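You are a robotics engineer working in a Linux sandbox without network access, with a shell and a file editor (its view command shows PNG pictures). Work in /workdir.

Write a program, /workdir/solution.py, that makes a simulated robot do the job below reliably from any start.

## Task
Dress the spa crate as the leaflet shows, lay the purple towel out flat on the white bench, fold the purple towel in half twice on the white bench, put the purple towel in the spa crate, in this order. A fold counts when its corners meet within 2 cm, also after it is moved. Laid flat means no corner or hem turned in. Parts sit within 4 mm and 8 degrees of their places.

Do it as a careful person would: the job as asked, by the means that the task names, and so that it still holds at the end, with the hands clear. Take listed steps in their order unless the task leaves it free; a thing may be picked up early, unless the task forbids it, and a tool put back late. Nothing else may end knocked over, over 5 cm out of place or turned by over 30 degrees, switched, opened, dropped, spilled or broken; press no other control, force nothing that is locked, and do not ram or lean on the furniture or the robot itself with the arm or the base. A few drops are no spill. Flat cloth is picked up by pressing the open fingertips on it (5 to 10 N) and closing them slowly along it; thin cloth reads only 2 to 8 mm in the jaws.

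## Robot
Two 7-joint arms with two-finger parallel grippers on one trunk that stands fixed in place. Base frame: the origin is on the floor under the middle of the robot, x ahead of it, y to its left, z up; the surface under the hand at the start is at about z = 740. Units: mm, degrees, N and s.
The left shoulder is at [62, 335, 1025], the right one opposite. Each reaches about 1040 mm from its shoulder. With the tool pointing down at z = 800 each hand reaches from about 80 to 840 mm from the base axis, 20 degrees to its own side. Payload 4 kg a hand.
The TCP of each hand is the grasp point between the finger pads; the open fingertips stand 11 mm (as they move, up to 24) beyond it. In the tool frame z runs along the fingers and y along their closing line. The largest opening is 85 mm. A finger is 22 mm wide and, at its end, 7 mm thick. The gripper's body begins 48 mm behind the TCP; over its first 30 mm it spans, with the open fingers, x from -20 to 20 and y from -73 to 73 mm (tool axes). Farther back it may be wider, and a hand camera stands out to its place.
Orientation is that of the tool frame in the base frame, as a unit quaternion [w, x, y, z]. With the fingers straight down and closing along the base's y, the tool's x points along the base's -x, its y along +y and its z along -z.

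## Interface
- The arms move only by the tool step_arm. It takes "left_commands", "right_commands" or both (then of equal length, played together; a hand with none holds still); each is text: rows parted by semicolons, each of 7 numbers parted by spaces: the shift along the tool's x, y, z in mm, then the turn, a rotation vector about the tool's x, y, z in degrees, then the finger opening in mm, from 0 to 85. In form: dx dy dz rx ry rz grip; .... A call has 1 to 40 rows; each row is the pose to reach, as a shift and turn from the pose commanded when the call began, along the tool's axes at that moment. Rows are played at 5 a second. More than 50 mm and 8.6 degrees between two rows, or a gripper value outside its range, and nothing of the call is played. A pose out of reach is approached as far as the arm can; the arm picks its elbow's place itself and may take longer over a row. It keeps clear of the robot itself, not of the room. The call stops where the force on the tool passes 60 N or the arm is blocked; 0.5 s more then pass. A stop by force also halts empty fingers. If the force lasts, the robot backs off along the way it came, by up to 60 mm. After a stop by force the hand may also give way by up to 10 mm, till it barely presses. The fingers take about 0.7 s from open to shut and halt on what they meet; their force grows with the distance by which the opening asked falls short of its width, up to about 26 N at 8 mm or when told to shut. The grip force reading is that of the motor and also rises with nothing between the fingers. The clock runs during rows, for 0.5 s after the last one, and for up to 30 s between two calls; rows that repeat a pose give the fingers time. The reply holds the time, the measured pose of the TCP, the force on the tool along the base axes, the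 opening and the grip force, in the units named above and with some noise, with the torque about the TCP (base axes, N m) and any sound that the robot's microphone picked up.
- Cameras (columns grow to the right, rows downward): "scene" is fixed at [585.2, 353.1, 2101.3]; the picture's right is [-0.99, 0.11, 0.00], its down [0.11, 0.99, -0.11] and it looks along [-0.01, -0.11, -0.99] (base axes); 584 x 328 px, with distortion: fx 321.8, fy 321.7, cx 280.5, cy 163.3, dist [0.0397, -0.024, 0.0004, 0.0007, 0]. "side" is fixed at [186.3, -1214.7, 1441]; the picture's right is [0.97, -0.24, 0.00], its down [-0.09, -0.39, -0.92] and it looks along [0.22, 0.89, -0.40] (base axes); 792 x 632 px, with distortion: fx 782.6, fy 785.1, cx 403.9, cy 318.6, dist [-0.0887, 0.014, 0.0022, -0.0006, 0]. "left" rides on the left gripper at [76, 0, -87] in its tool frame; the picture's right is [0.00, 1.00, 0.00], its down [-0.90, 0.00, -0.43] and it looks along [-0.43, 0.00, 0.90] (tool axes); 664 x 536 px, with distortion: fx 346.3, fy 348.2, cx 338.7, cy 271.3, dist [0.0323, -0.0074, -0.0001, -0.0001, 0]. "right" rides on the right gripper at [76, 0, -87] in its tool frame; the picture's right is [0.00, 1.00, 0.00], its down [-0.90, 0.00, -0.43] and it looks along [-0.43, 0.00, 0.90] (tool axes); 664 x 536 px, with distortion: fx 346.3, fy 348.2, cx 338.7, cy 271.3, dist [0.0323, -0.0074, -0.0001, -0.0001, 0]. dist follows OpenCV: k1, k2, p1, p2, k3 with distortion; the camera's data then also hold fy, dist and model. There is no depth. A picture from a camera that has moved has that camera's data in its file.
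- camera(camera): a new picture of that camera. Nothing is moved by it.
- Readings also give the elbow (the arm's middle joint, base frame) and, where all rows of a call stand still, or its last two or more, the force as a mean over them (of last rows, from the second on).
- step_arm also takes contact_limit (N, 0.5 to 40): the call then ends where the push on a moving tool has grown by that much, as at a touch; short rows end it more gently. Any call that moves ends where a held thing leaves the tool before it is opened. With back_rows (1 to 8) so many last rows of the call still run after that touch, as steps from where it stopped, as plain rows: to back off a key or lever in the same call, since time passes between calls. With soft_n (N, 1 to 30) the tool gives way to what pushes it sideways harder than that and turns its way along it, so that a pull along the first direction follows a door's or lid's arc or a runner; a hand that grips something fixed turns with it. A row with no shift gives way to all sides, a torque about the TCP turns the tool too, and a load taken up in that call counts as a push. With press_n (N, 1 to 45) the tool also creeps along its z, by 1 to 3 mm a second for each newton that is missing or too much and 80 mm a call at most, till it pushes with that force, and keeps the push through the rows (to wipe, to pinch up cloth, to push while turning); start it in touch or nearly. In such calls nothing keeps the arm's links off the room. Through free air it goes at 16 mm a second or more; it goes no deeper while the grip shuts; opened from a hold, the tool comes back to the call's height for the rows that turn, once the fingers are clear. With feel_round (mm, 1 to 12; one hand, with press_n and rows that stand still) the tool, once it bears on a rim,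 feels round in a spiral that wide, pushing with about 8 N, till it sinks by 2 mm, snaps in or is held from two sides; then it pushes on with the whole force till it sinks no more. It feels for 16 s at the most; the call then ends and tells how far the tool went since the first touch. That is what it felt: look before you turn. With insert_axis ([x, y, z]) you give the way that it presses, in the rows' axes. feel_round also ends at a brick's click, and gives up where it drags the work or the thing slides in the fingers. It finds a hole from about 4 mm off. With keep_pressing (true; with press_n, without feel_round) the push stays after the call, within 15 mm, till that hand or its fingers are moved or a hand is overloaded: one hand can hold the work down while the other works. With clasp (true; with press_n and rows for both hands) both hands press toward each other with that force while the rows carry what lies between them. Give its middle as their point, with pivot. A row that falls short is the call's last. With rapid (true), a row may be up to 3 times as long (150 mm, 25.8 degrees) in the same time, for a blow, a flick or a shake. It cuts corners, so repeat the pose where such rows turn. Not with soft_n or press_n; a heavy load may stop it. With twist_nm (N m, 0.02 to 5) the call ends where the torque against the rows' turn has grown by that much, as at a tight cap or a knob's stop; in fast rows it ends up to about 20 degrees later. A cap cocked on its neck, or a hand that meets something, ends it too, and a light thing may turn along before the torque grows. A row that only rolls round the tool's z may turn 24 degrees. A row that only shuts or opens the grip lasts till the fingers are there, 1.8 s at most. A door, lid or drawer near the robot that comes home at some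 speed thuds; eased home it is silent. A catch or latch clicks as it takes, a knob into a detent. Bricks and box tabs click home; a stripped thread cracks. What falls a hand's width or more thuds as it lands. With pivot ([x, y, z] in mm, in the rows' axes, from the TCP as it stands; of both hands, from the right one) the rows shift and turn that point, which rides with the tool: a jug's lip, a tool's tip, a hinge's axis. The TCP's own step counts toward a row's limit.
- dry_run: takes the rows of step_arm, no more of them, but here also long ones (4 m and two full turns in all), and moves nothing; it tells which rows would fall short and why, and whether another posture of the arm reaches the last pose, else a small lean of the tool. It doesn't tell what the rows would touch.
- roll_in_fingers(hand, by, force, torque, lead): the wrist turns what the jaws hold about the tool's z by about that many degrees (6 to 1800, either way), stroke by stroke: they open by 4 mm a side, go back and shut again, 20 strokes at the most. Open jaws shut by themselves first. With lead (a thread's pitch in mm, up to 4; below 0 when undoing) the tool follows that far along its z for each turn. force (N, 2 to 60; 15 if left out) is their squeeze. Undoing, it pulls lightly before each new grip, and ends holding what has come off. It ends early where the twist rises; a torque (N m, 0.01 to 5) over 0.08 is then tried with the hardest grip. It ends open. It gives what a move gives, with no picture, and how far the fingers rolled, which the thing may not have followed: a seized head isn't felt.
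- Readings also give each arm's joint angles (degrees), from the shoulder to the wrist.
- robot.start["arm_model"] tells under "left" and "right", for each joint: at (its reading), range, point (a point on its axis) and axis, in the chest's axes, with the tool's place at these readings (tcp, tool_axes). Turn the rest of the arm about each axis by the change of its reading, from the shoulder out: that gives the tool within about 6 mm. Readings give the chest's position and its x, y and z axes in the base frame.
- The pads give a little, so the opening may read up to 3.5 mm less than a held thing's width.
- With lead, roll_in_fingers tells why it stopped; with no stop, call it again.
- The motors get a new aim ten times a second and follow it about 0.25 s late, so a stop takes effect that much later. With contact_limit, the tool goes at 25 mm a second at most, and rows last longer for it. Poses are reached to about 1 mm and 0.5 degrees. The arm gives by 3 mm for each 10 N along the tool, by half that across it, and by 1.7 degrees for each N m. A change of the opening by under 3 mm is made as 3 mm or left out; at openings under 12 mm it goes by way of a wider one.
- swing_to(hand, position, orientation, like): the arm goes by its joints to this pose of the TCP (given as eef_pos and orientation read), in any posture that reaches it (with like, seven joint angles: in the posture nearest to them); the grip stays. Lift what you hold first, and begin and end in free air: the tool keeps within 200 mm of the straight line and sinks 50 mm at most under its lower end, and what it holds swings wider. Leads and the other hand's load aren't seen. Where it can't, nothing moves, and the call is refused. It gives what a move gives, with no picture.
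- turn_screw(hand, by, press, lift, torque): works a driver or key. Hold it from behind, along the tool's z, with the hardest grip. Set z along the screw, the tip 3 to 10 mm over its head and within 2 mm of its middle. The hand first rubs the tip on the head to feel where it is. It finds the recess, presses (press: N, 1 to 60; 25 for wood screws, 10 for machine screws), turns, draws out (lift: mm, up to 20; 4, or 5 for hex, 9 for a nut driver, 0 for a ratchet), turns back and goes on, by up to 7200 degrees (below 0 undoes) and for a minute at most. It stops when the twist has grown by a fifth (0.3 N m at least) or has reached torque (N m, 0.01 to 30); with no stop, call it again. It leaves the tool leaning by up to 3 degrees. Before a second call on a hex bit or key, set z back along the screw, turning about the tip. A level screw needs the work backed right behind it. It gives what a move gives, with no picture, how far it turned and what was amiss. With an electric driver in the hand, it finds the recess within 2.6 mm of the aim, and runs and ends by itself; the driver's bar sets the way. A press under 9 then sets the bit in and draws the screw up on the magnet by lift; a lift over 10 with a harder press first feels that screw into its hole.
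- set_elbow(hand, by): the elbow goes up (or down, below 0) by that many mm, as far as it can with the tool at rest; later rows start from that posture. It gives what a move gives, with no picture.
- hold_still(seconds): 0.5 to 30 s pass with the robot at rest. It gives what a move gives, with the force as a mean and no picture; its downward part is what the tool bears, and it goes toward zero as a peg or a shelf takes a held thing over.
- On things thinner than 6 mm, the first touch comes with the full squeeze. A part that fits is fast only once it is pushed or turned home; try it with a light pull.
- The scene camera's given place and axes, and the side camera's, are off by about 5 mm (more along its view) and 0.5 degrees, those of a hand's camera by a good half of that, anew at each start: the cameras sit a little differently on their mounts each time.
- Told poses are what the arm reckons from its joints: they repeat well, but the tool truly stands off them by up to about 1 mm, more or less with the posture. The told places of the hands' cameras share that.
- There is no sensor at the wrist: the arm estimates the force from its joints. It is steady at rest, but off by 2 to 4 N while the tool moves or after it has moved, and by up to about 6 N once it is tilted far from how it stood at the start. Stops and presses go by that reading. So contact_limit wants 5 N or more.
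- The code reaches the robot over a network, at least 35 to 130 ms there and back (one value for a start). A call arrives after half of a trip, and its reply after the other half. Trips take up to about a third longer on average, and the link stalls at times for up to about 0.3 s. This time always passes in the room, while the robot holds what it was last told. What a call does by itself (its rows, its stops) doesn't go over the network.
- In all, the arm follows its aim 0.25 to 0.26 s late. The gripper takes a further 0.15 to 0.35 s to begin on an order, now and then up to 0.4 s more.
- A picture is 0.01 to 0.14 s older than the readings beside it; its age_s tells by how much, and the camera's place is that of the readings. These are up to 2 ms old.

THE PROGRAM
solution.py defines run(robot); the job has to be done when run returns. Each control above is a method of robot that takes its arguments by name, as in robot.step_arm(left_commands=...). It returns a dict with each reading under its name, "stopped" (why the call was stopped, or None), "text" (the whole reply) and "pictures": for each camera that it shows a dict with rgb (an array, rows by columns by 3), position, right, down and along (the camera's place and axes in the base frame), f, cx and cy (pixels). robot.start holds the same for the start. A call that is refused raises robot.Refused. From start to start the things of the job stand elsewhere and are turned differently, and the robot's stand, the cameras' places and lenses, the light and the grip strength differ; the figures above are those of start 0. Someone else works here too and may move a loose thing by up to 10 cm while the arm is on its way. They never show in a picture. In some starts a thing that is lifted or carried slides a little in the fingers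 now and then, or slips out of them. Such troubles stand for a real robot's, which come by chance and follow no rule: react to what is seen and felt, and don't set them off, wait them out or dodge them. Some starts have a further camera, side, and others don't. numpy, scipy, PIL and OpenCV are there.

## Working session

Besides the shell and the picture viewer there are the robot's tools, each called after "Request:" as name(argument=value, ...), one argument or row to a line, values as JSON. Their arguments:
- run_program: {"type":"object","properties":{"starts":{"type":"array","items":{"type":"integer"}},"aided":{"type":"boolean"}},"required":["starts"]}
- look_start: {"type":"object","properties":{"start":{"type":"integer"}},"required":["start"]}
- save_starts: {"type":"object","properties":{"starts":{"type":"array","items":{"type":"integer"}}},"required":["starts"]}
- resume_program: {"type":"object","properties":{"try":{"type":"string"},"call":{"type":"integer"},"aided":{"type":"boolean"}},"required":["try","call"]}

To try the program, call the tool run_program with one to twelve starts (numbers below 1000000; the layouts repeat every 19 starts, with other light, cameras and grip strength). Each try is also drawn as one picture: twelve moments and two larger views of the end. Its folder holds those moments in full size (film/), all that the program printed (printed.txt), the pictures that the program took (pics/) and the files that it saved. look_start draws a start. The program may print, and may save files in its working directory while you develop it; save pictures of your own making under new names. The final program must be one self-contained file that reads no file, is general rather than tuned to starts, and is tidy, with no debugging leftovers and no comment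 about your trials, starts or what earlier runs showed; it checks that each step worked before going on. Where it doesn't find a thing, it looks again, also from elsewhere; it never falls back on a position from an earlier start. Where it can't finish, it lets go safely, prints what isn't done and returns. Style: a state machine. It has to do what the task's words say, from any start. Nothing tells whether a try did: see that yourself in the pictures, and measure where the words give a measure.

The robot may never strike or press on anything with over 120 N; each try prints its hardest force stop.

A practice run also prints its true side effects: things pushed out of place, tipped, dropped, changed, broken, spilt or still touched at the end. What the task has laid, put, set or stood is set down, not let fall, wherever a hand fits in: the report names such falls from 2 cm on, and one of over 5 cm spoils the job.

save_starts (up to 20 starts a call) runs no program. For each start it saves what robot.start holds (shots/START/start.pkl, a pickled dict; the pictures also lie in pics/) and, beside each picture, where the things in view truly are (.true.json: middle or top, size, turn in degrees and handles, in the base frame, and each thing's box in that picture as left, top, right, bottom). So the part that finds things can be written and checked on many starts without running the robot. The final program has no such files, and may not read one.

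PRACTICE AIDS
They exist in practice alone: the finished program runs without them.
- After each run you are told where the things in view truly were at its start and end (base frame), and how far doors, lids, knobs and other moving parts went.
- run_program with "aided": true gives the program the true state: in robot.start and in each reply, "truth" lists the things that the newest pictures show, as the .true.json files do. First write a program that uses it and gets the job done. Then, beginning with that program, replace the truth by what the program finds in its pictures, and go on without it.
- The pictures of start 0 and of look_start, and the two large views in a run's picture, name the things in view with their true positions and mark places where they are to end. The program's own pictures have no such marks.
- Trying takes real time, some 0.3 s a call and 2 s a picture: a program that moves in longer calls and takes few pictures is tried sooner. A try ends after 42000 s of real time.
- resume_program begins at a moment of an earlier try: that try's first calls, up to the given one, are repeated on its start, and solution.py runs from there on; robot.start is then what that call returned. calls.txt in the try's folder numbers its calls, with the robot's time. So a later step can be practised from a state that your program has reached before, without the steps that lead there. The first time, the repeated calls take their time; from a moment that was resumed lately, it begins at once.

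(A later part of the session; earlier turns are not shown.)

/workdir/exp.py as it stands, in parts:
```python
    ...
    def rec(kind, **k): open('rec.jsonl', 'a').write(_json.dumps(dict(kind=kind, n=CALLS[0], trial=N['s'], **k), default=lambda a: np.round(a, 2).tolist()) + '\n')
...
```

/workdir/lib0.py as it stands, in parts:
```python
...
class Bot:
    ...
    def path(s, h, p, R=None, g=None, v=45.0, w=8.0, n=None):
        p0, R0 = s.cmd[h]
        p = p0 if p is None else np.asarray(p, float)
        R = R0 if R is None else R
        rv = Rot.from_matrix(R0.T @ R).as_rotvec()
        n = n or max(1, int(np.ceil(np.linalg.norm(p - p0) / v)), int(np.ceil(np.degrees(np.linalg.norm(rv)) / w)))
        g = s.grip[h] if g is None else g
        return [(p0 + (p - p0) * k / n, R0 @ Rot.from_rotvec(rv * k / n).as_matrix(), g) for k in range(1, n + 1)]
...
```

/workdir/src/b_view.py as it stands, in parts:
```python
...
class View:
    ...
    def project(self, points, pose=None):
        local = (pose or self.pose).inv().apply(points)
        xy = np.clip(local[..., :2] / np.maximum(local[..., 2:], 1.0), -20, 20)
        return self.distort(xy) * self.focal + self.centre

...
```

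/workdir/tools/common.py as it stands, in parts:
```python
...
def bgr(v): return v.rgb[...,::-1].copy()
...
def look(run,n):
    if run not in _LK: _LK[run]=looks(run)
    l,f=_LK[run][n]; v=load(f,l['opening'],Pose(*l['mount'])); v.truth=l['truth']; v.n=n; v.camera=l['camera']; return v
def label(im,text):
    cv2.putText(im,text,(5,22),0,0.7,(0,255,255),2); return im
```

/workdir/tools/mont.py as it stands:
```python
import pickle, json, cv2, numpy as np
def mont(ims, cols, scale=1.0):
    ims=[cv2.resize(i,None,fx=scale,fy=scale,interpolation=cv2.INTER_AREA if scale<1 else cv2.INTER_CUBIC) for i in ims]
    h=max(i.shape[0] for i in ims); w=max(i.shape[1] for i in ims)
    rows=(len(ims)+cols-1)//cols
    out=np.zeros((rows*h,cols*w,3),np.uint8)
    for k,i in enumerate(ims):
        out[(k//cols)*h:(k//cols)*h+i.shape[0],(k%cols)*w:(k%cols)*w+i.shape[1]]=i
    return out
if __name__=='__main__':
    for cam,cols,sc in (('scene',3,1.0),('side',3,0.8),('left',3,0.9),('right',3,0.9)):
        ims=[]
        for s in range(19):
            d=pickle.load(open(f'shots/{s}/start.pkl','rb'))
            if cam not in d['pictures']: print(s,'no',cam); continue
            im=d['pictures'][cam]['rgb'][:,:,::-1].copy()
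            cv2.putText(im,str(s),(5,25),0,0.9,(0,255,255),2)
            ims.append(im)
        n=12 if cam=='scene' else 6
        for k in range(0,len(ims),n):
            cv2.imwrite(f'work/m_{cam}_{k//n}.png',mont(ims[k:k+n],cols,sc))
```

```bash
cd /workdir; tail -22 runs/034_start400/log.txt | cut -c1-200; tail -12 runs/034_start402/log.txt | cut -c1-200; cat src/x_dbg.py
```

```text
    layers #306 f2 try0 TRUE -12,+5 -2,-17 -6,-22 max 28 z [ 3  8 11 20] undererr +0,-16 toperr -1,+2 proud +6,+23 true +6,+27
start_over #306 t=736 real=3019  
  see #310 a0.275 box [157. 212.] PACK 28  +5,-12 -17,-1 -22,-5 z [ 3.  8. 11. 20.]
stow #310 t=740 real=3024  
stow_trial #310 t=740 real=3024  
VAR inset 50 squeeze 0 CRATE
  pinch #317 ['l [524. 565.] c2@59 lean 0/22 m-3'] [14.8]
  HELD lift 23,-38,-2 22,-47,19 20,-24,13 14,-29,43 r14.8 f18
  HELD hang 23,-38,5 15,-47,22 14,-24,18 -5,-29,45 r14.1 f17
  HELD over 24,-40,1 17,-47,14 10,-24,16 -7,-32,45 r13.3 f15
  HELD down 26,-40,1 20,-45,17 12,-24,15 -4,-33,45 r13.3 f15
  release #324 [('l', array([442., 132., 762.]), 13.3, array([ 3., -1.,  5.]))]
    layers #328 f2 try0 TRUE -15,-1 -5,-31 -19,-21 max 31 z [ 8 14 20 26] undererr -8,-4 toperr -0,+0 proud +17,+19 true +19,+21
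  CHANGE -3,-6 -4,-14 -14,+1 corner -21,-22
    return _wrapfunc(a, 'round', decimals=decimals, out=out)
    return _wrapit(obj, method, *args, **kwds)
    result = getattr(arr, method)(*args, **kwds)
numpy._core._exceptions._UFuncOutputCastingError: Cannot cast ufunc 'multiply' output from dtype('float64') to dtype('bool') with casting rule 'same_kind'

END t=780 real=3308 T 395,183,14 380,185,8 398,163,26 384,154,20 open 0.28 top 38 gaps 01:15 02:20 03:31 12:28 13:31 23:17
  HELD down 33,-35,-3 31,-33,10 6,-42,29 -2,-28,37 r16.3 f3
  release #207 [('l', array([600., 124., 762.]), 16.3, array([ 0., -1.,  5.]))]
    layers #211 f2 try0 TRUE -1,+5 -12,+6 -12,-8 max 17 z [ 9 24 38 43] undererr +7,+5 toperr -2,+2 proud +13,+20 true +12,+13
  CHANGE -9,+8 -8,+15 -5,+18 corner -29,-22
    return _wrapfunc(a, 'round', decimals=decimals, out=out)
    return _wrapit(obj, method, *args, **kwds)
    result = getattr(arr, method)(*args, **kwds)
numpy._core._exceptions._UFuncOutputCastingError: Cannot cast ufunc 'multiply' output from dtype('float64') to dtype('bool') with casting rule 'same_kind'

END t=465 real=1791 T 568,169,38 566,156,43 555,165,9 557,170,24 open 0.26 top 48 gaps 01:13 02:14 03:11 12:14 13:17 23:5


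import time as _time, json as _json, traceback as _tb
_LOG = open('log.txt', 'a')
np.set_printoptions(suppress=True, linewidth=200, precision=1)
def log(*a, **k):
    print(*a, file=_LOG, flush=True)
T0 = _time.time()
KNOWN = {}; LOOKS = []; CALLS = [0]
NAMES = {'jar': 'bath salts jar', 'bottle': 'citrus lotion bottle', 'candle': 'red votive candle', 'soap': 'guest soap', 'bow': 'yellow clip bow'}
def body(t):
    x = heading(t['yaw']); a = np.radians(t['tilt'])
    z = np.cos(a) * UP + np.sin(a) * heading(t['yaw'] - 90)
    return Pose(t['centre'], np.stack([x, np.cross(z, x), z], -1))
class Spy:
    def __init__(self, robot):
        self._r = robot; self.start = robot.start; self.Refused = robot.Refused; self.learn(robot.start); self.t = 0
    def learn(self, r):
        for t in r.get('truth', []):
            if 'centre' in t: KNOWN[t['name']] = t
    def __getattr__(self, name):
        def call(**k):
            CALLS[0] += 1
            try: r = getattr(self._r, name)(**k)
            except self.Refused as e: log('    REFUSED', name, str(e)[:150]); raise
            self.learn(r); self.t = r.get('time', self.t); text = r.get('text', '')
            flags = [w for w in ('out of reach', 'leant', 'left the tool', 'heard') if w in text]
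            if (r.get('stopped') or flags) and name != 'set_elbow':
                hands = [h for h in HANDS if h + '_commands' in k or k.get('hand') == h]
                log('    #%d %s' % (CALLS[0], name), (r.get('stopped') or '').replace('stopped in ', '').replace('the force on the tool changed', 'touch')[:42], flags, [l for l in text.split('\n') if 'heard' in l or 'leant' in l][:1], *[(h[0], r[h + '_eef_pos'], r[h + '_force'], r[h + '_opening']) for h in hands])
            if 'left_elbow' in r and norm(np.array(r['left_elbow']) - (-221, 418, 1436)) < 240: log('    elbow #%d' % CALLS[0], r['left_elbow'], r['left_eef_pos'])
            if name == 'swing_to' and self.t > 14: log('    #%d' % CALLS[0], name, k.get('hand'))
            return r
        return call
_look = Rig.look
def look(self, camera):
    v = _look(self, camera); v.n = CALLS[0]
    m = self.mount.get(camera, Pose())
    LOOKS.append(dict(n=v.n, camera=camera, opening=v.opening, mount=[m.p.tolist(), m.R.tolist()], truth=dict(KNOWN)))
    _json.dump(LOOKS, open('looks.json', 'w'))
    return v
Rig.look = look
def err(part, pose):
    t = KNOWN.get(NAMES[part.name])
    if not t or pose is None: return 'none' if pose is None else str(pose.p)
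    B = body(t); return 'err %s dz %.0f dx %.0f' % (pose.p - B.p, angle_between(pose.R[:, 2], B.R[:, 2]), 0 if part.round else angle_between(pose.R[:, 0], B.R[:, 0]))
_follow = follow_part
def follow_part(part, view, pose, *a, **k):
    r = _follow(part, view, pose, *a, **k)
    log('    follow #%d' % view.n, part.name, 'from', err(part, pose), '->', err(part, r)); return r
_pose_part = pose_part
def pose_part(part, patches, s):
    r = _pose_part(part, patches, s); t = KNOWN.get(NAMES[part.name])
    bad = t and (norm(r[0].p - t['centre']) > 4 or angle_between(r[0].R[:, 2], body(t).R[:, 2]) > 8)
    if bad and r[1] < 1 and len(patches) > 1 or part is getattr(JOB[0], 'part', None): log('    pose', [p.view.n for p in patches], part.name, err(part, r[0]), '%.1f' % r[1], 'BAD' if bad else '')
    return r
_fit_crate = fit_crate
def fit_crate(views, crate, calibrate=False, covers=None):
    r = _fit_crate(views, crate, calibrate, covers); t = KNOWN.get('spa crate')
    if len(views) == 3 or (not calibrate and (r[2] < 0.75 * r[3] or r[2] < 70 or t and norm(r[0].p[:2] - t['centre'][:2]) > 2)):
        log('    crate', [v.n for v in views], 'err', (r[0].p - t['centre'])[:2] if t else r[0].p, 'share %d/%d' % r[2:], *(['mount', r[1].p] if calibrate else []))
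    return r
JOB = [None]
def drive(job, state, limit=520):
    JOB[0] = job
    try:
        while state and _time.time() - T0 < limit:
            extra = ''
            if state.__name__ == 'take':
                t = job.transfer; a = job.scene.loose[job.part] @ t.grasp
                extra = '%s merit %.0f seat %s lean %.0f open %.0f hold %s %s' % (t.hand, t.merit, t.to_seat, angle_between(a.R[:, 2], -UP), t.take_opening, t.grasp.p, '' if t.to_seat else t.goal.p)
            if state.__name__ not in ('choose_part', 'plan', 'study', 'let_down', 'hold_up', 'measure_fold'):
                log('%s #%d t=%.0f real=%.0f' % (state.__name__, CALLS[0], job.rig.robot.t, _time.time() - T0), getattr(getattr(job, 'part', None), 'name', ''), extra)
            try: state = state()
            except Lost:
                log('  LOST at', [l.strip().split(', ', 1)[1] for l in _tb.format_exc().splitlines() if 'File' in l][1:], [job.rig.opening(h) for h in HANDS]); state = job.let_down
    except Exception:
        log(''.join(_tb.format_exc().splitlines(True)[-6:]))
def dress_report():
    c = KNOWN.get('spa crate')
    if not c: return
    C = Pose(at(c['centre'], 740), turn(UP, c['yaw']))
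    for p in PARTS:
        t = KNOWN.get(NAMES[p.name])
        if t: d = (C @ p.seat()).inv() @ body(t); log('RESULT', p.name, d.p, 'tilt', t['tilt'], '' if p.round else 'yaw %.0f' % wrap(d.yaw, 360 if p is BOW else 180))

import os as _os
import re as _re
_m = _re.search(r'(\d+)_start(\d+)', _os.getcwd()); RUN, START = (int(_m.group(1)), int(_m.group(2))) if _m else (0, 1)
def tcorners():
    t = KNOWN.get('purple towel'); return np.array(t['own_corners']) if t else np.zeros((4, 3))
def tw():
    t = KNOWN.get('purple towel')
    return 'T %s open %.2f top %.0f' % (' '.join('%d,%d,%d' % (c[0], c[1], c[2] - 740) for c in t['own_corners']), t['lies_open'], t['top_z'] - 740) if t else ''
def gaps():
    k = tcorners(); return 'gaps ' + ' '.join('%d%d:%.0f' % (i, j, norm((k[i] - k[j])[:2])) for i, j in combinations(range(4), 2) if norm(k[i] - k[j]) < 90)
LAYERS = [0, 1, 2, 3]
def pack_frame(o):
    F = o.box[0]; q = F.inv().apply(tcorners()).mean(0)
    return F.R[:, 0] * np.sign(q[0]), F.R[:, 1] * (np.sign(q[1]) if abs(q[1]) > 40 else 1)
def offsets(o):
    k = tcorners()[LAYERS]; x, y = pack_frame(o); f = lambda d, s=1: '%+.0f,%+.0f' % (d @ x, s * d @ y)
    if norm(k[0] - k[3]) > 200: return 'STRIP far %s near %s z %s' % (f(k[1] - k[0]), f(k[2] - k[3], -1), k[:, 2] - 740)
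    return 'PACK %.0f  %s z %s' % (max(norm((a - b)[:2]) for a in k for b in k), ' '.join(f(c - k[0]) for c in k[1:]), k[:, 2] - 740)
def which(p):
    k = tcorners(); d = norm((k - p)[:, :2] if p[2] < 760 else k - p); return 'c%d@%.0f' % (d.argmin(), d.min())
_see = TowelHands.see_towel
def see_towel(self):
    o = _see(self); pair, d = o.long_edge()
    if not self.folds and o.is_flat(): LAYERS[:] = [norm(tcorners() - o.corners()[i].place).argmin() for i in (3, 1, 0, 2)]
    log('  see #%d a%.3f box %s' % (CALLS[0], o.area / LONG / SHORT, o.box[1].round()), *([offsets(o)] if self.folds else ['doubt %.1f' % d, [which(t.place) for t in pair or ()], tw()]))
    return o
TowelHands.see_towel = see_towel
_pinch = TowelHands.pinch
def pinch(self, pinches, **k):
    text = ['%s %s %s lean %.0f/%.0f m%.0f' % (h[0], p.spot[:2].round(), which(p.spot), p.lean, p.roll, p.merit) for h, p in pinches.items()]
    try: _pinch(self, pinches, **k)
    finally: log('  pinch #%d' % CALLS[0], text, [self.rig.opening(h) for h in pinches])
TowelHands.pinch = pinch
_mis = Outline.mismatch
def mismatch(self, view, place):
    m = _mis(self, view, place)
    if m > 0.1: log('    mismatch #%d %.2f' % (view.n, m))
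    return m
Outline.mismatch = mismatch
_lowest = lowest_point
def lowest_point(views, top):
    r = _lowest(views, top); k = tcorners(); k = k[k[:, 2].argmin()]; log('    lowest #%d' % CALLS[0], k, 'err', None if r is None else (r - k).round()); return r
_release = TowelHands.release
def release(self, ways, *a, **k):
    log('  release #%d' % CALLS[0], [(h[0], self.held_point(h).round(), self.rig.opening(h), self.rig.force(h).round()) for h in ways]); _release(self, ways, *a, **k)
TowelHands.release = release
_plan_lay = plan_lay
def plan_lay(*a):
    f = _plan_lay(*a); log('  lay at', f.p[:2], '%.0f' % f.yaw); return f
def towel_only(job):
    def start():
        job.survey(); sc = job.scene
        job.towel_place, sc.towel, sc.loose = sc.towel.pose.p, None, {}
        sc.seated = {p: p.seat() for p in PARTS}; job.check_job = None
        return job.study
    return start


def near_ids(job, m):
    k = tcorners()[LAYERS]
    return k if job.folds == 2 else k[[0, 1]] if norm(k[0] - m.under) < norm(k[3] - m.under) else k[[3, 2]]
def f2(v): return '%+.0f,%+.0f' % tuple(v)
_layers = Folder.see_layers
def see_layers(self, m, floor=0):
    r = _layers(self, m, floor); k = near_ids(self, m); low = (k[:self.folds] @ m.outs.T).max(0)
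    log('    layers #%d f%d try%d' % (CALLS[0], self.folds, m.tries), 'TRUE', *[f2(m.outs @ (c - k[0])) for c in k[1:]], 'max %.0f' % max(norm((a - b)[:2]) for a in k for b in k), 'z', (k[:, 2] - 740).astype(int), 'undererr', f2(m.outs @ m.under - low),
        *(['NONE'] if r is None else ['toperr', f2(m.outs @ (m.top - k[-1])), 'proud', f2(r), 'true', f2((k @ m.outs.T).max(0) - m.outs @ k[-1])]))
    return r
Folder.see_layers = see_layers
_under = Folder.see_under
def see_under(self, hand, m, z, within):
    r = _under(self, hand, m, z, within); k = tcorners(); k = k[(k[:, 2] < 762) & (norm((k - m.under)[:, :2]) < 60)]
    log('    under #%d' % CALLS[0], hand[0], r, *[f2(m.outs @ (m.under - c)) for c in k]); return r
Folder.see_under = see_under
_sb = Dresser.see_bow_in_hand
def see_bow_in_hand(self, view):
    a = view.tool @ self.in_hand; _sb(self, view); log('    inhand #%d' % view.n, err(BOW, a), '->', err(BOW, view.tool @ self.in_hand))
Dresser.see_bow_in_hand = see_bow_in_hand
```

```bash
cd /workdir; cat src/e_towel.py
```

```text
# ---------------------------------------------------------------- the towel as it shows

LONG, SHORT = 418.0, 273.0
DIAGONAL = np.hypot(LONG, SHORT)
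CLOTH_Z = BENCH_Z + 3
BITE, INSET = 37.0, 24.0


@dataclass
class Tip:
    """A corner of an outline: its place, the ways in which the outline leaves it, and how much of its point is missing."""
    place: np.ndarray
    arms: np.ndarray
    blunt: float

    @property
    def angle(self):
        return angle_between(*self.arms)

    @property
    def inward(self):
        return unit(self.arms.sum(0))

    @property
    def flaw(self):
        """Below 1 for the clean right angle of a corner that lies flat."""
        return max(abs(self.angle - 90) / 20, self.blunt / 7)

    def arm(self, way):
        return self.arms[np.argmax(self.arms @ way)]


class Outline:
    """What all the views agree on of the towel's outline at a height."""

    def __init__(self, views, z=CLOTH_Z):
        self.views, self.area, self.tips, self.whole = views, 0.0, [], False
        coarse = Grid((150, -450), (1000, 820), 5.0)
        mask, _ = self.draw(coarse, views, z)
        if mask.sum() < 20:
            return
        grid = Grid(coarse.xy[mask].min(0) - 20, coarse.xy[mask].max(0) + 20, 1.0)
        mask, seen = self.draw(grid, views, z)
        self.grid, self.depth = grid, ndimage.distance_transform_edt(mask) - ndimage.distance_transform_edt(~mask)
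        rim = max(cv2.findContours(mask.astype(np.uint8), cv2.RETR_EXTERNAL, cv2.CHAIN_APPROX_NONE)[0], key=len)[:, 0, ::-1]
        length = np.cumsum(norm(rim - np.roll(rim, 1, 0)))
        marks = np.arange(0.0, length[-1])
        cut = np.interp(marks, length, ndimage.binary_dilation(~seen, iterations=4)[tuple(rim.T)]) > 0
        rim = grid.place(np.stack([np.interp(marks, length, column) for column in rim.T], -1))
        self.rim = np.column_stack([rim, np.full(len(rim), BENCH_Z)])
        self.area, self.middle, self.whole = float(mask.sum()), at(grid.xy[mask].mean(0), BENCH_Z), cut.mean() < 0.004
        self.seen_rim, self.unseen = self.rim[~cut], self.middle if self.whole else self.rim[cut].mean(0)
        ahead, behind = (np.roll(self.rim, k, 0) - self.rim for k in (-28, 28))
        angle = angle_between(ahead, behind)
        angle[sample(mask, grid.index(self.rim + (ahead + behind) / 4)[:, ::-1]) < 0.5] = 180
        sharpest = (angle < 135) & (angle == ndimage.minimum_filter1d(angle, 45, mode="wrap"))
        sharpest &= ~ndimage.maximum_filter1d(cut, 50, mode="wrap")
        self.tips = [self.tip_at(k) for k in np.flatnonzero(sharpest & ~np.roll(sharpest, 1))]

    @staticmethod
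    def draw(grid, views, z):
        shown = np.array([grid.draw(view, ~view.hidden, z) > 0.9 for view in views])
        purple = np.array([grid.draw(view, view.mask("purple"), z) > 0.5 for view in views])
        return largest(ndimage.binary_opening((purple | ~shown).all(0) & shown.any(0))), shown.any(0)

    def tip_at(self, index):
        middles, arms = [], []
        for side in (1, -1):
            points = self.rim[(index + side * np.arange(7, 40)) % len(self.rim)]
            way = np.linalg.svd(points - points.mean(0))[2][0]
            middles.append(points.mean(0))
            arms.append(way * np.sign(way @ (points[-1] - points[0])))
        along = np.linalg.lstsq(np.array([arms[0], -arms[1]]).T, middles[1] - middles[0], rcond=None)[0][0]
        point = middles[0] + along * arms[0]
        blunt = norm(self.rim - point).min()
        return Tip(point if blunt < 4 else self.rim[index], np.array(arms), blunt)

    def mismatch(self, view, place):
        """The share of the surroundings of a place in which a later view shows otherwise."""
        grid = Grid(place[:2] - 45, place[:2] + 45, 2.0)
        depth = sample(self.depth, self.grid.index(grid.xy)[..., ::-1], -20)
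        clear = (grid.draw(view, ~view.hidden, CLOTH_Z) > 0.9) & ((depth > 6) | (depth < -14))
        wrong = (grid.draw(view, view.mask("purple"), CLOTH_Z) > 0.5) != (depth > 0)
        return max(wrong[part].sum() / (part.sum() + 30) for part in (clear & (depth > 0), clear & (depth < 0)))

    def tip_near(self, place, within):
        tip = min(self.tips, key=lambda tip: norm((tip.place - place)[:2]), default=None)
        return tip if tip and norm((tip.place - place)[:2]) < within else None

    def square_corner(self, near, outs, within):
        """Where the two edges meet that face in the two ways `outs`, also if layers make the corner stepped; or None."""
        local = (self.seen_rim - near) @ np.transpose(outs) if self.area else np.zeros((0, 2))
        local = local[np.abs(local).max(1) < within + 40]
        if len(local) < 40:
            return None
        back = local[local.sum(1).argmax()] - local
        edges = [local[(np.abs(back[:, 1 - k] - 22) < 14) & (back[:, k] < 7), k] for k in (0, 1)]
        if min(map(len, edges)) < 8:
            return None
        shift = np.array([np.percentile(edge, 65) for edge in edges])
        return at(near + shift @ outs, BENCH_Z) if norm(shift) < within else None

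    @cached_property
    def box(self):
        """The smallest box round it: its frame, with y along the longer side and x away from the robot, and its size."""
        middle, size, angle = cv2.minAreaRect(self.rim[:, :2].astype(np.float32))
        return Pose(at(middle, BENCH_Z), turn(UP, wrap(angle + 90 * (size[0] > size[1]), 180))), np.sort(size)

    def corners(self):
        """The tips in the box's corners: near right, near left, far right, far left; None if one is missing."""
        frame, size = self.box
        tips = [self.tip_near(frame.apply(at(np.multiply(way, size) / 2, 0)), 60) for way in product((-1, 1), (-1, 1))]
        return tips if all(tips) else None

    def corner(self, ways):
        """The corner that lies in those ways (-1 or 1 each) along the box's x and y."""
        tip, outs = self.corners()[(ways[0] > 0) * 2 + (ways[1] > 0)], self.box[0].R.T[:2] * np.array(ways)[:, None]
        square = self.square_corner(tip.place, outs, 40)
        return tip.place if square is None else square

    def is_flat(self):
        """Whether the whole towel shows, with four clean corners."""
        tips = self.corners()
        if not tips or self.area < 0.975 * LONG * SHORT or max(tip.flaw for tip in tips) > 1:
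            return False
        sides = [(0, 1, LONG), (2, 3, LONG), (0, 2, SHORT), (1, 3, SHORT)]
        return all(norm(tips[i].place - tips[j].place) > 0.96 * length for i, j, length in sides)

    def is_folded(self, folds):
        """Whether it has the shape of the towel after so many folds."""
        size = self.box[1]
        return bool(self.corners()) and size[0] < 175 and (390 < size[1] < 450 if folds == 1 else 180 < size[1] < 260)

    def hem_hidden(self, start, end):
        """The share of the way between two tips along which no edge can be followed in the pictures."""
        way = unit(end - start)
        along, across = np.arange(25.0, norm(end - start) - 25, 2.5), np.arange(-44.0, 45)
        points = start + along[:, None, None] * way + across[:, None] * np.cross(UP, way) + 6 * UP
        strips = [sample(view.tones["light"], view.project(points)) for view in self.views]
        steps = np.max([np.abs(ndimage.gaussian_filter(strip, (1.5, 1), order=(0, 1))) for strip in strips], axis=0)
        missed = ends = np.where(np.abs(across) < 16, 0, np.inf)
        for row in steps:
            missed = ndimage.minimum_filter1d(missed, 3) + (row < 0.025)
        return (missed + ends).min() / len(steps)

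    def long_edge(self):
        """The two tips most likely to be the ends of a long hem that lies on top, and the doubt about them (below 2: little)."""
        best = (None, np.inf)
        for pair in combinations(self.tips, 2):
            way = pair[1].place - pair[0].place
            if not LONG - 70 < norm(way) < LONG + 30:
                continue
            ends = sorted(min(max(tip.flaw, angle_between(tip.arm(side * way), side * way) / 20), 2.2 + (tip.angle > 100))
                          for tip, side in zip(pair, (1, -1)))
            doubt = ends[0] + 0.4 * ends[1] + max(norm(way) - LONG - 6, (LONG - norm(way)) / 2.5, 0) / 12
            doubt += 6 * max(self.hem_hidden(pair[0].place, pair[1].place) - 0.05, 0)
            best = min(best, (pair, doubt), key=lambda option: option[1])
        return best


def layer_corners(view, near, outs, top_z, low_z):
    """From above a corner of folded cloth: where the top layer ends, and where all layers do; or None.

    The top layer is the even area within the first sharp step in brightness."""
    steps = np.arange(-85.0, 55)
    pixels = view.project(at(near, top_z) + steps[:, None, None] * outs[0] + steps[:, None] * outs[1])
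    light = sample(np.log(view.rgb.sum(-1) + 12.0), pixels)
    cloth = largest(ndimage.binary_opening(sample(view.mask("purple") & ~view.hidden, pixels) > 0.5))
    if cloth.sum() < 1500:
        return None
    slope = np.hypot(ndimage.gaussian_filter(light, (1, 1.6), (1, 0)), ndimage.gaussian_filter(light, (1.6, 1), (0, 1)))
    even = ndimage.binary_opening(cloth & (slope < max(0.03, 4 * np.median(slope[cloth]))), np.ones((5, 5)))
    top, every = np.argwhere(largest(even)), np.argwhere(cloth)
    if len(top) < 1000:
        return None
    tip = np.percentile(top[top.sum(1) > top.sum(1).max() - 9], 90, axis=0) + 2
    outer = np.array([every[every[:, 1 - k] > tip[1 - k] - 25, k].max() for k in (0, 1)])
    if outer.max() > len(steps) - 3:
        return None
    tip, outer = (at(near, top_z) + (place + steps[0]) @ outs for place in (tip, outer))
    return at(tip, BENCH_Z), at(view.on_plane(view.project(outer), low_z), BENCH_Z)


def hanging_tips(view, under):
    """The lines of sight to the points that hang down from a towel held over a place."""
    mask = largest(ndimage.binary_opening(view.mask("purple")))
    if mask.sum() < 300:
        return []
    rim = max(cv2.findContours(mask.astype(np.uint8), cv2.RETR_EXTERNAL, cv2.CHAIN_APPROX_NONE)[0], key=len)[:, 0]
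    lines, facing = view.rays(rim), unit(at(under - view.pose.p, 0))
    slope = ndimage.gaussian_filter1d(lines[:, 2] / np.maximum(lines @ facing, 0.05), 2, mode="wrap")
    tips = (slope == ndimage.minimum_filter1d(slope, 41, mode="wrap")) & (sample(ndimage.binary_dilation(view.hidden, iterations=2), rim) < 0.5)
    return lines[tips]


def lowest_point(views, under):
    """The lowest point of a hanging towel on which two views agree, or None."""
    eyes, points = [view.pose.p for view in views], []
    for lines in product(*[hanging_tips(view, under) for view in views]):
        across = [np.eye(3) - np.outer(line, line) for line in lines]
        point = np.linalg.lstsq(sum(across), sum(part @ eye for part, eye in zip(across, eyes)), rcond=None)[0]
        miss = 2 * norm(across[0] @ (point - eyes[0]))
        if miss < 15 and norm((point - under)[:2]) < 140 and under[2] - DIAGONAL - 25 < point[2] < under[2] - SHORT + 30:
            points.append((point[2] + 2 * miss, point))
    return min(points, key=lambda option: option[0], default=(0, None))[1]


# ---------------------------------------------------------------- handling cloth

def finger_pose(point, axes, opening=0.0):
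    """The tool's pose with the middle of the fingertips over the point and their lowest edge at its height."""
    drop = 11 * np.abs(axes[..., 2, 0]) + (opening / 2 + 5) * np.abs(axes[..., 2, 1])
    return Pose(point + drop[..., None] * UP - tip_reach(opening) * axes[..., 2], axes)


def cloth_axes(side, lean, swing):
    """As tool_axes; then the fingertips are swung along a level vector, by its length in degrees."""
    return from_rotvec(np.cross(swing, UP)) @ tool_axes(side, lean)


def comfort(arm, tools, opening, solids):
    """Zero for poses that the arm reaches with ease and with room to spare, else less."""
    room = clearance(tools, opening, solids)
    return 2 * np.minimum(arm.ease(tools) - 16, 0) + 1.5 * np.minimum(room - 14, 0) + 10 * np.minimum(room - 4, 0)


def carry_pose(arm, solids, point, side, swing=0 * UP, opening=0.0, like=None):
    """The pose that holds cloth at a point, leaning no more than reach and room ask for, and its merit."""
    lean, roll = np.array(list(product(np.arange(-30.0, 66, 5), np.arange(-30.0, 31, 5)))).T
    axes = cloth_axes(side, lean, swing + roll[:, None] * heading(side + 90))
    tools = finger_pose(point, axes)
    merit = comfort(arm, tools, opening, solids) - 0.12 * np.abs(lean) - 0.2 * np.abs(roll)
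    if like:
        merit -= 0.1 * angle_between(axes[..., 2], like.R[:, 2])
    return tools[merit.argmax()], merit.max()


@dataclass
class Pinch:
    """One finger presses on the spot; the other comes in along the bench and turns the cloth's edge up against it.

    On a stack of layers the hand rolls as it shuts, up to `roll`, so that the pressing finger stays at the height `rest`."""
    spot: np.ndarray
    outward: np.ndarray
    opening: float
    side: float
    rest: float
    roll: float
    lean: float = 0.0
    merit: float = 0.0

    def tool(self, opening):
        roll = min(np.arcsin(min(self.rest / (opening + 5), 1)), np.radians(self.roll))
        axes = cloth_axes(self.side, self.lean, -np.degrees(roll) * self.outward)
        return finger_pose(self.spot + self.outward * np.cos(roll) * opening / 2, axes, opening)


PINCH_LEANS = np.arange(-25.0, 51, 5)


def plan_pinch(arm, solids, spot, outward, opening, rest=0.0, turns=(0,), later=()):
    """The best pinch, given the places (point, outward way) to which it will be carried."""
    options = []
    for twist, flank in product(turns, (90, -90)):
        way = turn(UP, twist) @ outward
        side = bearing(way) + flank
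        carried = sum(carry_pose(arm, solids, point, bearing(onward) + flank)[1] for point, onward in later)
        for roll in (28, 22, 16) if rest else (0,):
            pinch = Pinch(spot, way, opening, side, rest, roll, PINCH_LEANS)
            wide = pinch.tool(opening)
            stages = (wide, opening), (wide.moved(75 * UP), opening), (pinch.tool(14), 14)
            merit = np.min([comfort(arm, tools, width, solids) for tools, width in stages], axis=0)
            wrist = arm.solve(wide)[0][:, 6]
            merit += 0.5 * carried - 0.25 * np.abs(PINCH_LEANS) - 0.3 * abs(twist) - 0.02 * np.abs(wrist) - 0.3 * (28 - roll) * bool(rest)
            for _, onward in later:
                merit -= np.maximum(np.abs(wrist - arm.sign[6] * wrap(bearing(onward) - bearing(way))) - 155, 0)
            options.append(replace(pinch, lean=PINCH_LEANS[merit.argmax()], merit=merit.max()))
    return max(options, key=lambda pinch: pinch.merit)


@dataclass
class Meeting:
    """Corners that are to meet: the ways out of them, across and along the upper hem; the lower corner; the upper one's aim from it.

    `leeway` is the miss that will do, `height` where the fingers get the upper layer alone,
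    and `flap` how far beyond them its corner comes to lie."""
    outs: np.ndarray
    under: np.ndarray
    aim: tuple = (0, 0)
    leeway: tuple = (10, 9)
    top: np.ndarray = None
    miss: np.ndarray = None
    tries: int = 0
    height: float = 8.5
    flap: tuple = (30, 20)
    relaid: bool = False


def lay_path(depth):
    """How far behind their last place and how high the hands pass as they trail a hanging cloth out on the bench."""
    return np.array([(depth + 95, depth + 25), (depth + 25, depth - 15), (depth - 35, depth - 50), (45, 32), (0, 4)])


def plan_lay(arms, scene, corners):
    """Where to lay a cloth down, so that it lies free and the hands get at its corners.

    Gives a frame with its y along the held line, toward the left hand, and its x into the cloth.
    The corners are given in that frame: near right, far right, far left, near left."""
    depth, along = np.vstack([np.linspace(a, b, 5)[:-1] for a, b in zip(corners, np.roll(corners, -1, 0))]).T
    path, things = lay_path(depth.max()), scene.things()
    shape = np.vstack([np.stack([back + np.maximum(depth - height, 0), along, np.maximum(height - depth, 0)], -1)
                       for back, height in (path[1], *np.linspace(path[2], path[3], 4), path[4])])
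    x, y, yaw = np.array(list(product(np.arange(235.0, 520, 14), np.arange(430.0, 660, 7), np.arange(-63.0, 31, 7)))).T
    frames = Pose(np.stack([x, y, np.full(len(x), BENCH_Z)], -1), turn(UP, yaw))
    lying = frames.apply(shape[shape[:, 2] < 10])
    margin = np.minimum(lying[..., 0] - 220, 780 - lying[..., 1]).min(1)
    frames, margin = frames[margin > 0], margin[margin > 0]
    hands = frames.apply([(path[0, 0], side * along.max(), path[0, 1] + up) for side in (-1, 1) for up in (0, 100)])
    room = np.min([np.minimum(solid.distance(frames.apply(shape)).min(1) - 12, solid.distance(hands).min(1) - 60)
                   for solid in things], axis=0)
    reach = norm((hands[:, 0] - arms["right"].shoulder)[:, :2])
    merit = sum(np.minimum(3 * gap, 0.3 * np.minimum(gap, 40) + 25) for gap in (room, margin))
    close = norm((frames.apply([(-30, along.max() - 25, 0)])[:, 0] - arms["left"].shoulder)[:, :2])
    merit -= 0.15 * np.maximum(reach - 900, 0) + 0.25 * np.abs(frames.yaw) + 0.3 * np.maximum(390 - close, 0)
    best = np.argsort(-merit)[:300]
    frames, merit = frames[best], merit[best]
    for hand, corner, flanks in (("right", corners[0], [90]), ("right", corners[1], [90]), ("left", corners[3], [90, -90])):
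        spots = frames.apply([at(corner + 30 * unit(corners.mean(0) - corner), 0)])
        tools = [finger_pose(spots, tool_axes(frames.yaw[:, None] + flank, PINCH_LEANS), 38) for flank in flanks]
        merit += np.max([comfort(arms[hand], tool, 38, [*SURROUNDINGS, *things]) - 0.25 * np.abs(PINCH_LEANS) for tool in tools], axis=(0, 2))
    return frames[merit.argmax()]
```

```bash
cd /workdir; grep -H -E "SLANT" runs/034_start*/log.txt | cut -c1-80; cat tools/lk.py; cat tools/common.py
```

```text
runs/034_start401/log.txt:  SLANT #190 22
runs/034_start401/log.txt:  SLANT #192 22
runs/034_start403/log.txt:  SLANT #126 20
runs/034_start403/log.txt:  SLANT #128 22
runs/034_start404/log.txt:  SLANT #382 22
runs/034_start404/log.txt:  SLANT #384 22
runs/034_start405/log.txt:  SLANT #163 20
runs/034_start405/log.txt:  SLANT #165 21
runs/034_start408/log.txt:  SLANT #159 22
runs/034_start408/log.txt:  SLANT #161 22
runs/034_start408/log.txt:  SLANT #276 10
runs/034_start408/log.txt:  SLANT #278 2
runs/034_start409/log.txt:  SLANT #212 22
runs/034_start409/log.txt:  SLANT #214 21
runs/034_start409/log.txt:  SLANT #329 15
runs/034_start409/log.txt:  SLANT #332 5
runs/034_start411/log.txt:  SLANT #158 23
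runs/034_start411/log.txt:  SLANT #161 22
runs/034_start411/log.txt:  SLANT #277 12
runs/034_start411/log.txt:  SLANT #279 2
runs/034_start415/log.txt:  SLANT #189 29
runs/034_start415/log.txt:  SLANT #191 35
runs/034_start416/log.txt:  SLANT #298 12
runs/034_start416/log.txt:  SLANT #300 18
#!/usr/bin/env python3
"""lk.py cols scale run:n,n,n ..."""
exec(open('/workdir/tools/common.py').read())
ims=[]
for a in sys.argv[3:]:
    run,ns=a.split(':')
    for n in ns.split(','):
        v=look(run,int(n)); ims.append(label(bgr(v),run.split('start')[1]+' #'+n))
cv2.imwrite('/workdir/work/a.png',mont(ims,int(sys.argv[1]),float(sys.argv[2])))
import pickle, json, glob, sys, os, time
sys.path.insert(0,'/workdir/tools')
from mont import mont
for _f in sorted(glob.glob('/workdir/src/[a-w]_*.py')):
    exec(compile(open(_f).read(), _f, 'exec'))
def load(png,opening=85.,mount=Pose()):
    d=json.load(open(png[:-4]+'.json')); d['rgb']=cv2.imread(png)[...,::-1]
    v=View(d,mount,None,opening); v.name=png
    if png[:-4].endswith(('left','right')):
        a=np.radians(25.5); Rc=np.array([[0,1,0],[-np.cos(a),0,-np.sin(a)],[-np.sin(a),0,np.cos(a)]]).T
        v.tool=v.told@Pose([76,0,-87],Rc).inv()
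    return v
def truth(s):
    T={}
    for f in glob.glob(f'/workdir/shots/{s%19}/pics/*.true.json')+glob.glob(f'/workdir/shots/{s%19+19}/pics/*.true.json'):
        for th in json.load(open(f))['things']: T.setdefault(th['name']+('_top' if 'top' in th else ''),th)
    return T
def body(t):
    x = heading(t['yaw']); a = np.radians(t['tilt'])
    z = np.cos(a) * UP + np.sin(a) * heading(t['yaw'] - 90)
    return Pose(t['centre'], np.stack([x, np.cross(z, x), z], -1))
def flat(t): return Pose(at(t['centre'],740),turn(UP,t['yaw']))
def bgr(v): return v.rgb[...,::-1].copy()
np.set_printoptions(suppress=True,linewidth=170,precision=2)

if os.path.exists('/workdir/work/a.png'): os.remove('/workdir/work/a.png')

def looks(run):
    d=glob.glob(f'/workdir/runs/{run}')[0]; L=json.load(open(d+'/looks.json'))
    F=[f for f in sorted(glob.glob(d+'/pics/*.png'),key=lambda f:int(os.path.basename(f).split('_')[0])) if not os.path.basename(f).startswith('000')][-len(L):]
    return {l['n']:(l,f) for l,f in zip(L,F)}
_LK={}
def look(run,n):
    if run not in _LK: _LK[run]=looks(run)
    l,f=_LK[run][n]; v=load(f,l['opening'],Pose(*l['mount'])); v.truth=l['truth']; v.n=n; v.camera=l['camera']; return v
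def label(im,text):
    cv2.putText(im,text,(5,22),0,0.7,(0,255,255),2); return im
```

```bash
cd /workdir; cat > tools/sl.py <<'E'
exec(open('/workdir/tools/common.py').read())
ims=[]
for d in sorted(glob.glob('/workdir/runs/034_start*')):
    for l in open(d+'/rec.jsonl'):
        try: r=json.loads(l)
        except: continue
        if r['kind']!='slant': continue
        v=look(os.path.basename(d),r['n']); k=np.array(r['k']); px=v.project(k); c=px.mean(0).astype(int)
        im=bgr(v); S=3; W=65
        im=cv2.copyMakeBorder(im,100,100,100,100,0); im=im[c[1]+100-W:c[1]+100+W,c[0]+100-W:c[0]+100+W]
        im=(np.clip(im/ np.percentile(im,80),0,1)**0.7*255).astype(np.uint8)
        im=cv2.resize(im,None,fx=S,fy=S,interpolation=cv2.INTER_CUBIC)
        for p,col in zip(px,[(0,0,255),(0,255,0),(255,255,0),(0,255,255)]):
            q=((p-c+W+0.5)*S).astype(int); cv2.circle(im,tuple(map(int,q)),3,col,-1)
        ims.append(label(im,d[-3:]+' #%d'%r['n']))
cv2.imwrite('/workdir/work/a.png',mont(ims[:24],6,0.8))
E
python tools/sl.py
```

```text
(no output)
```

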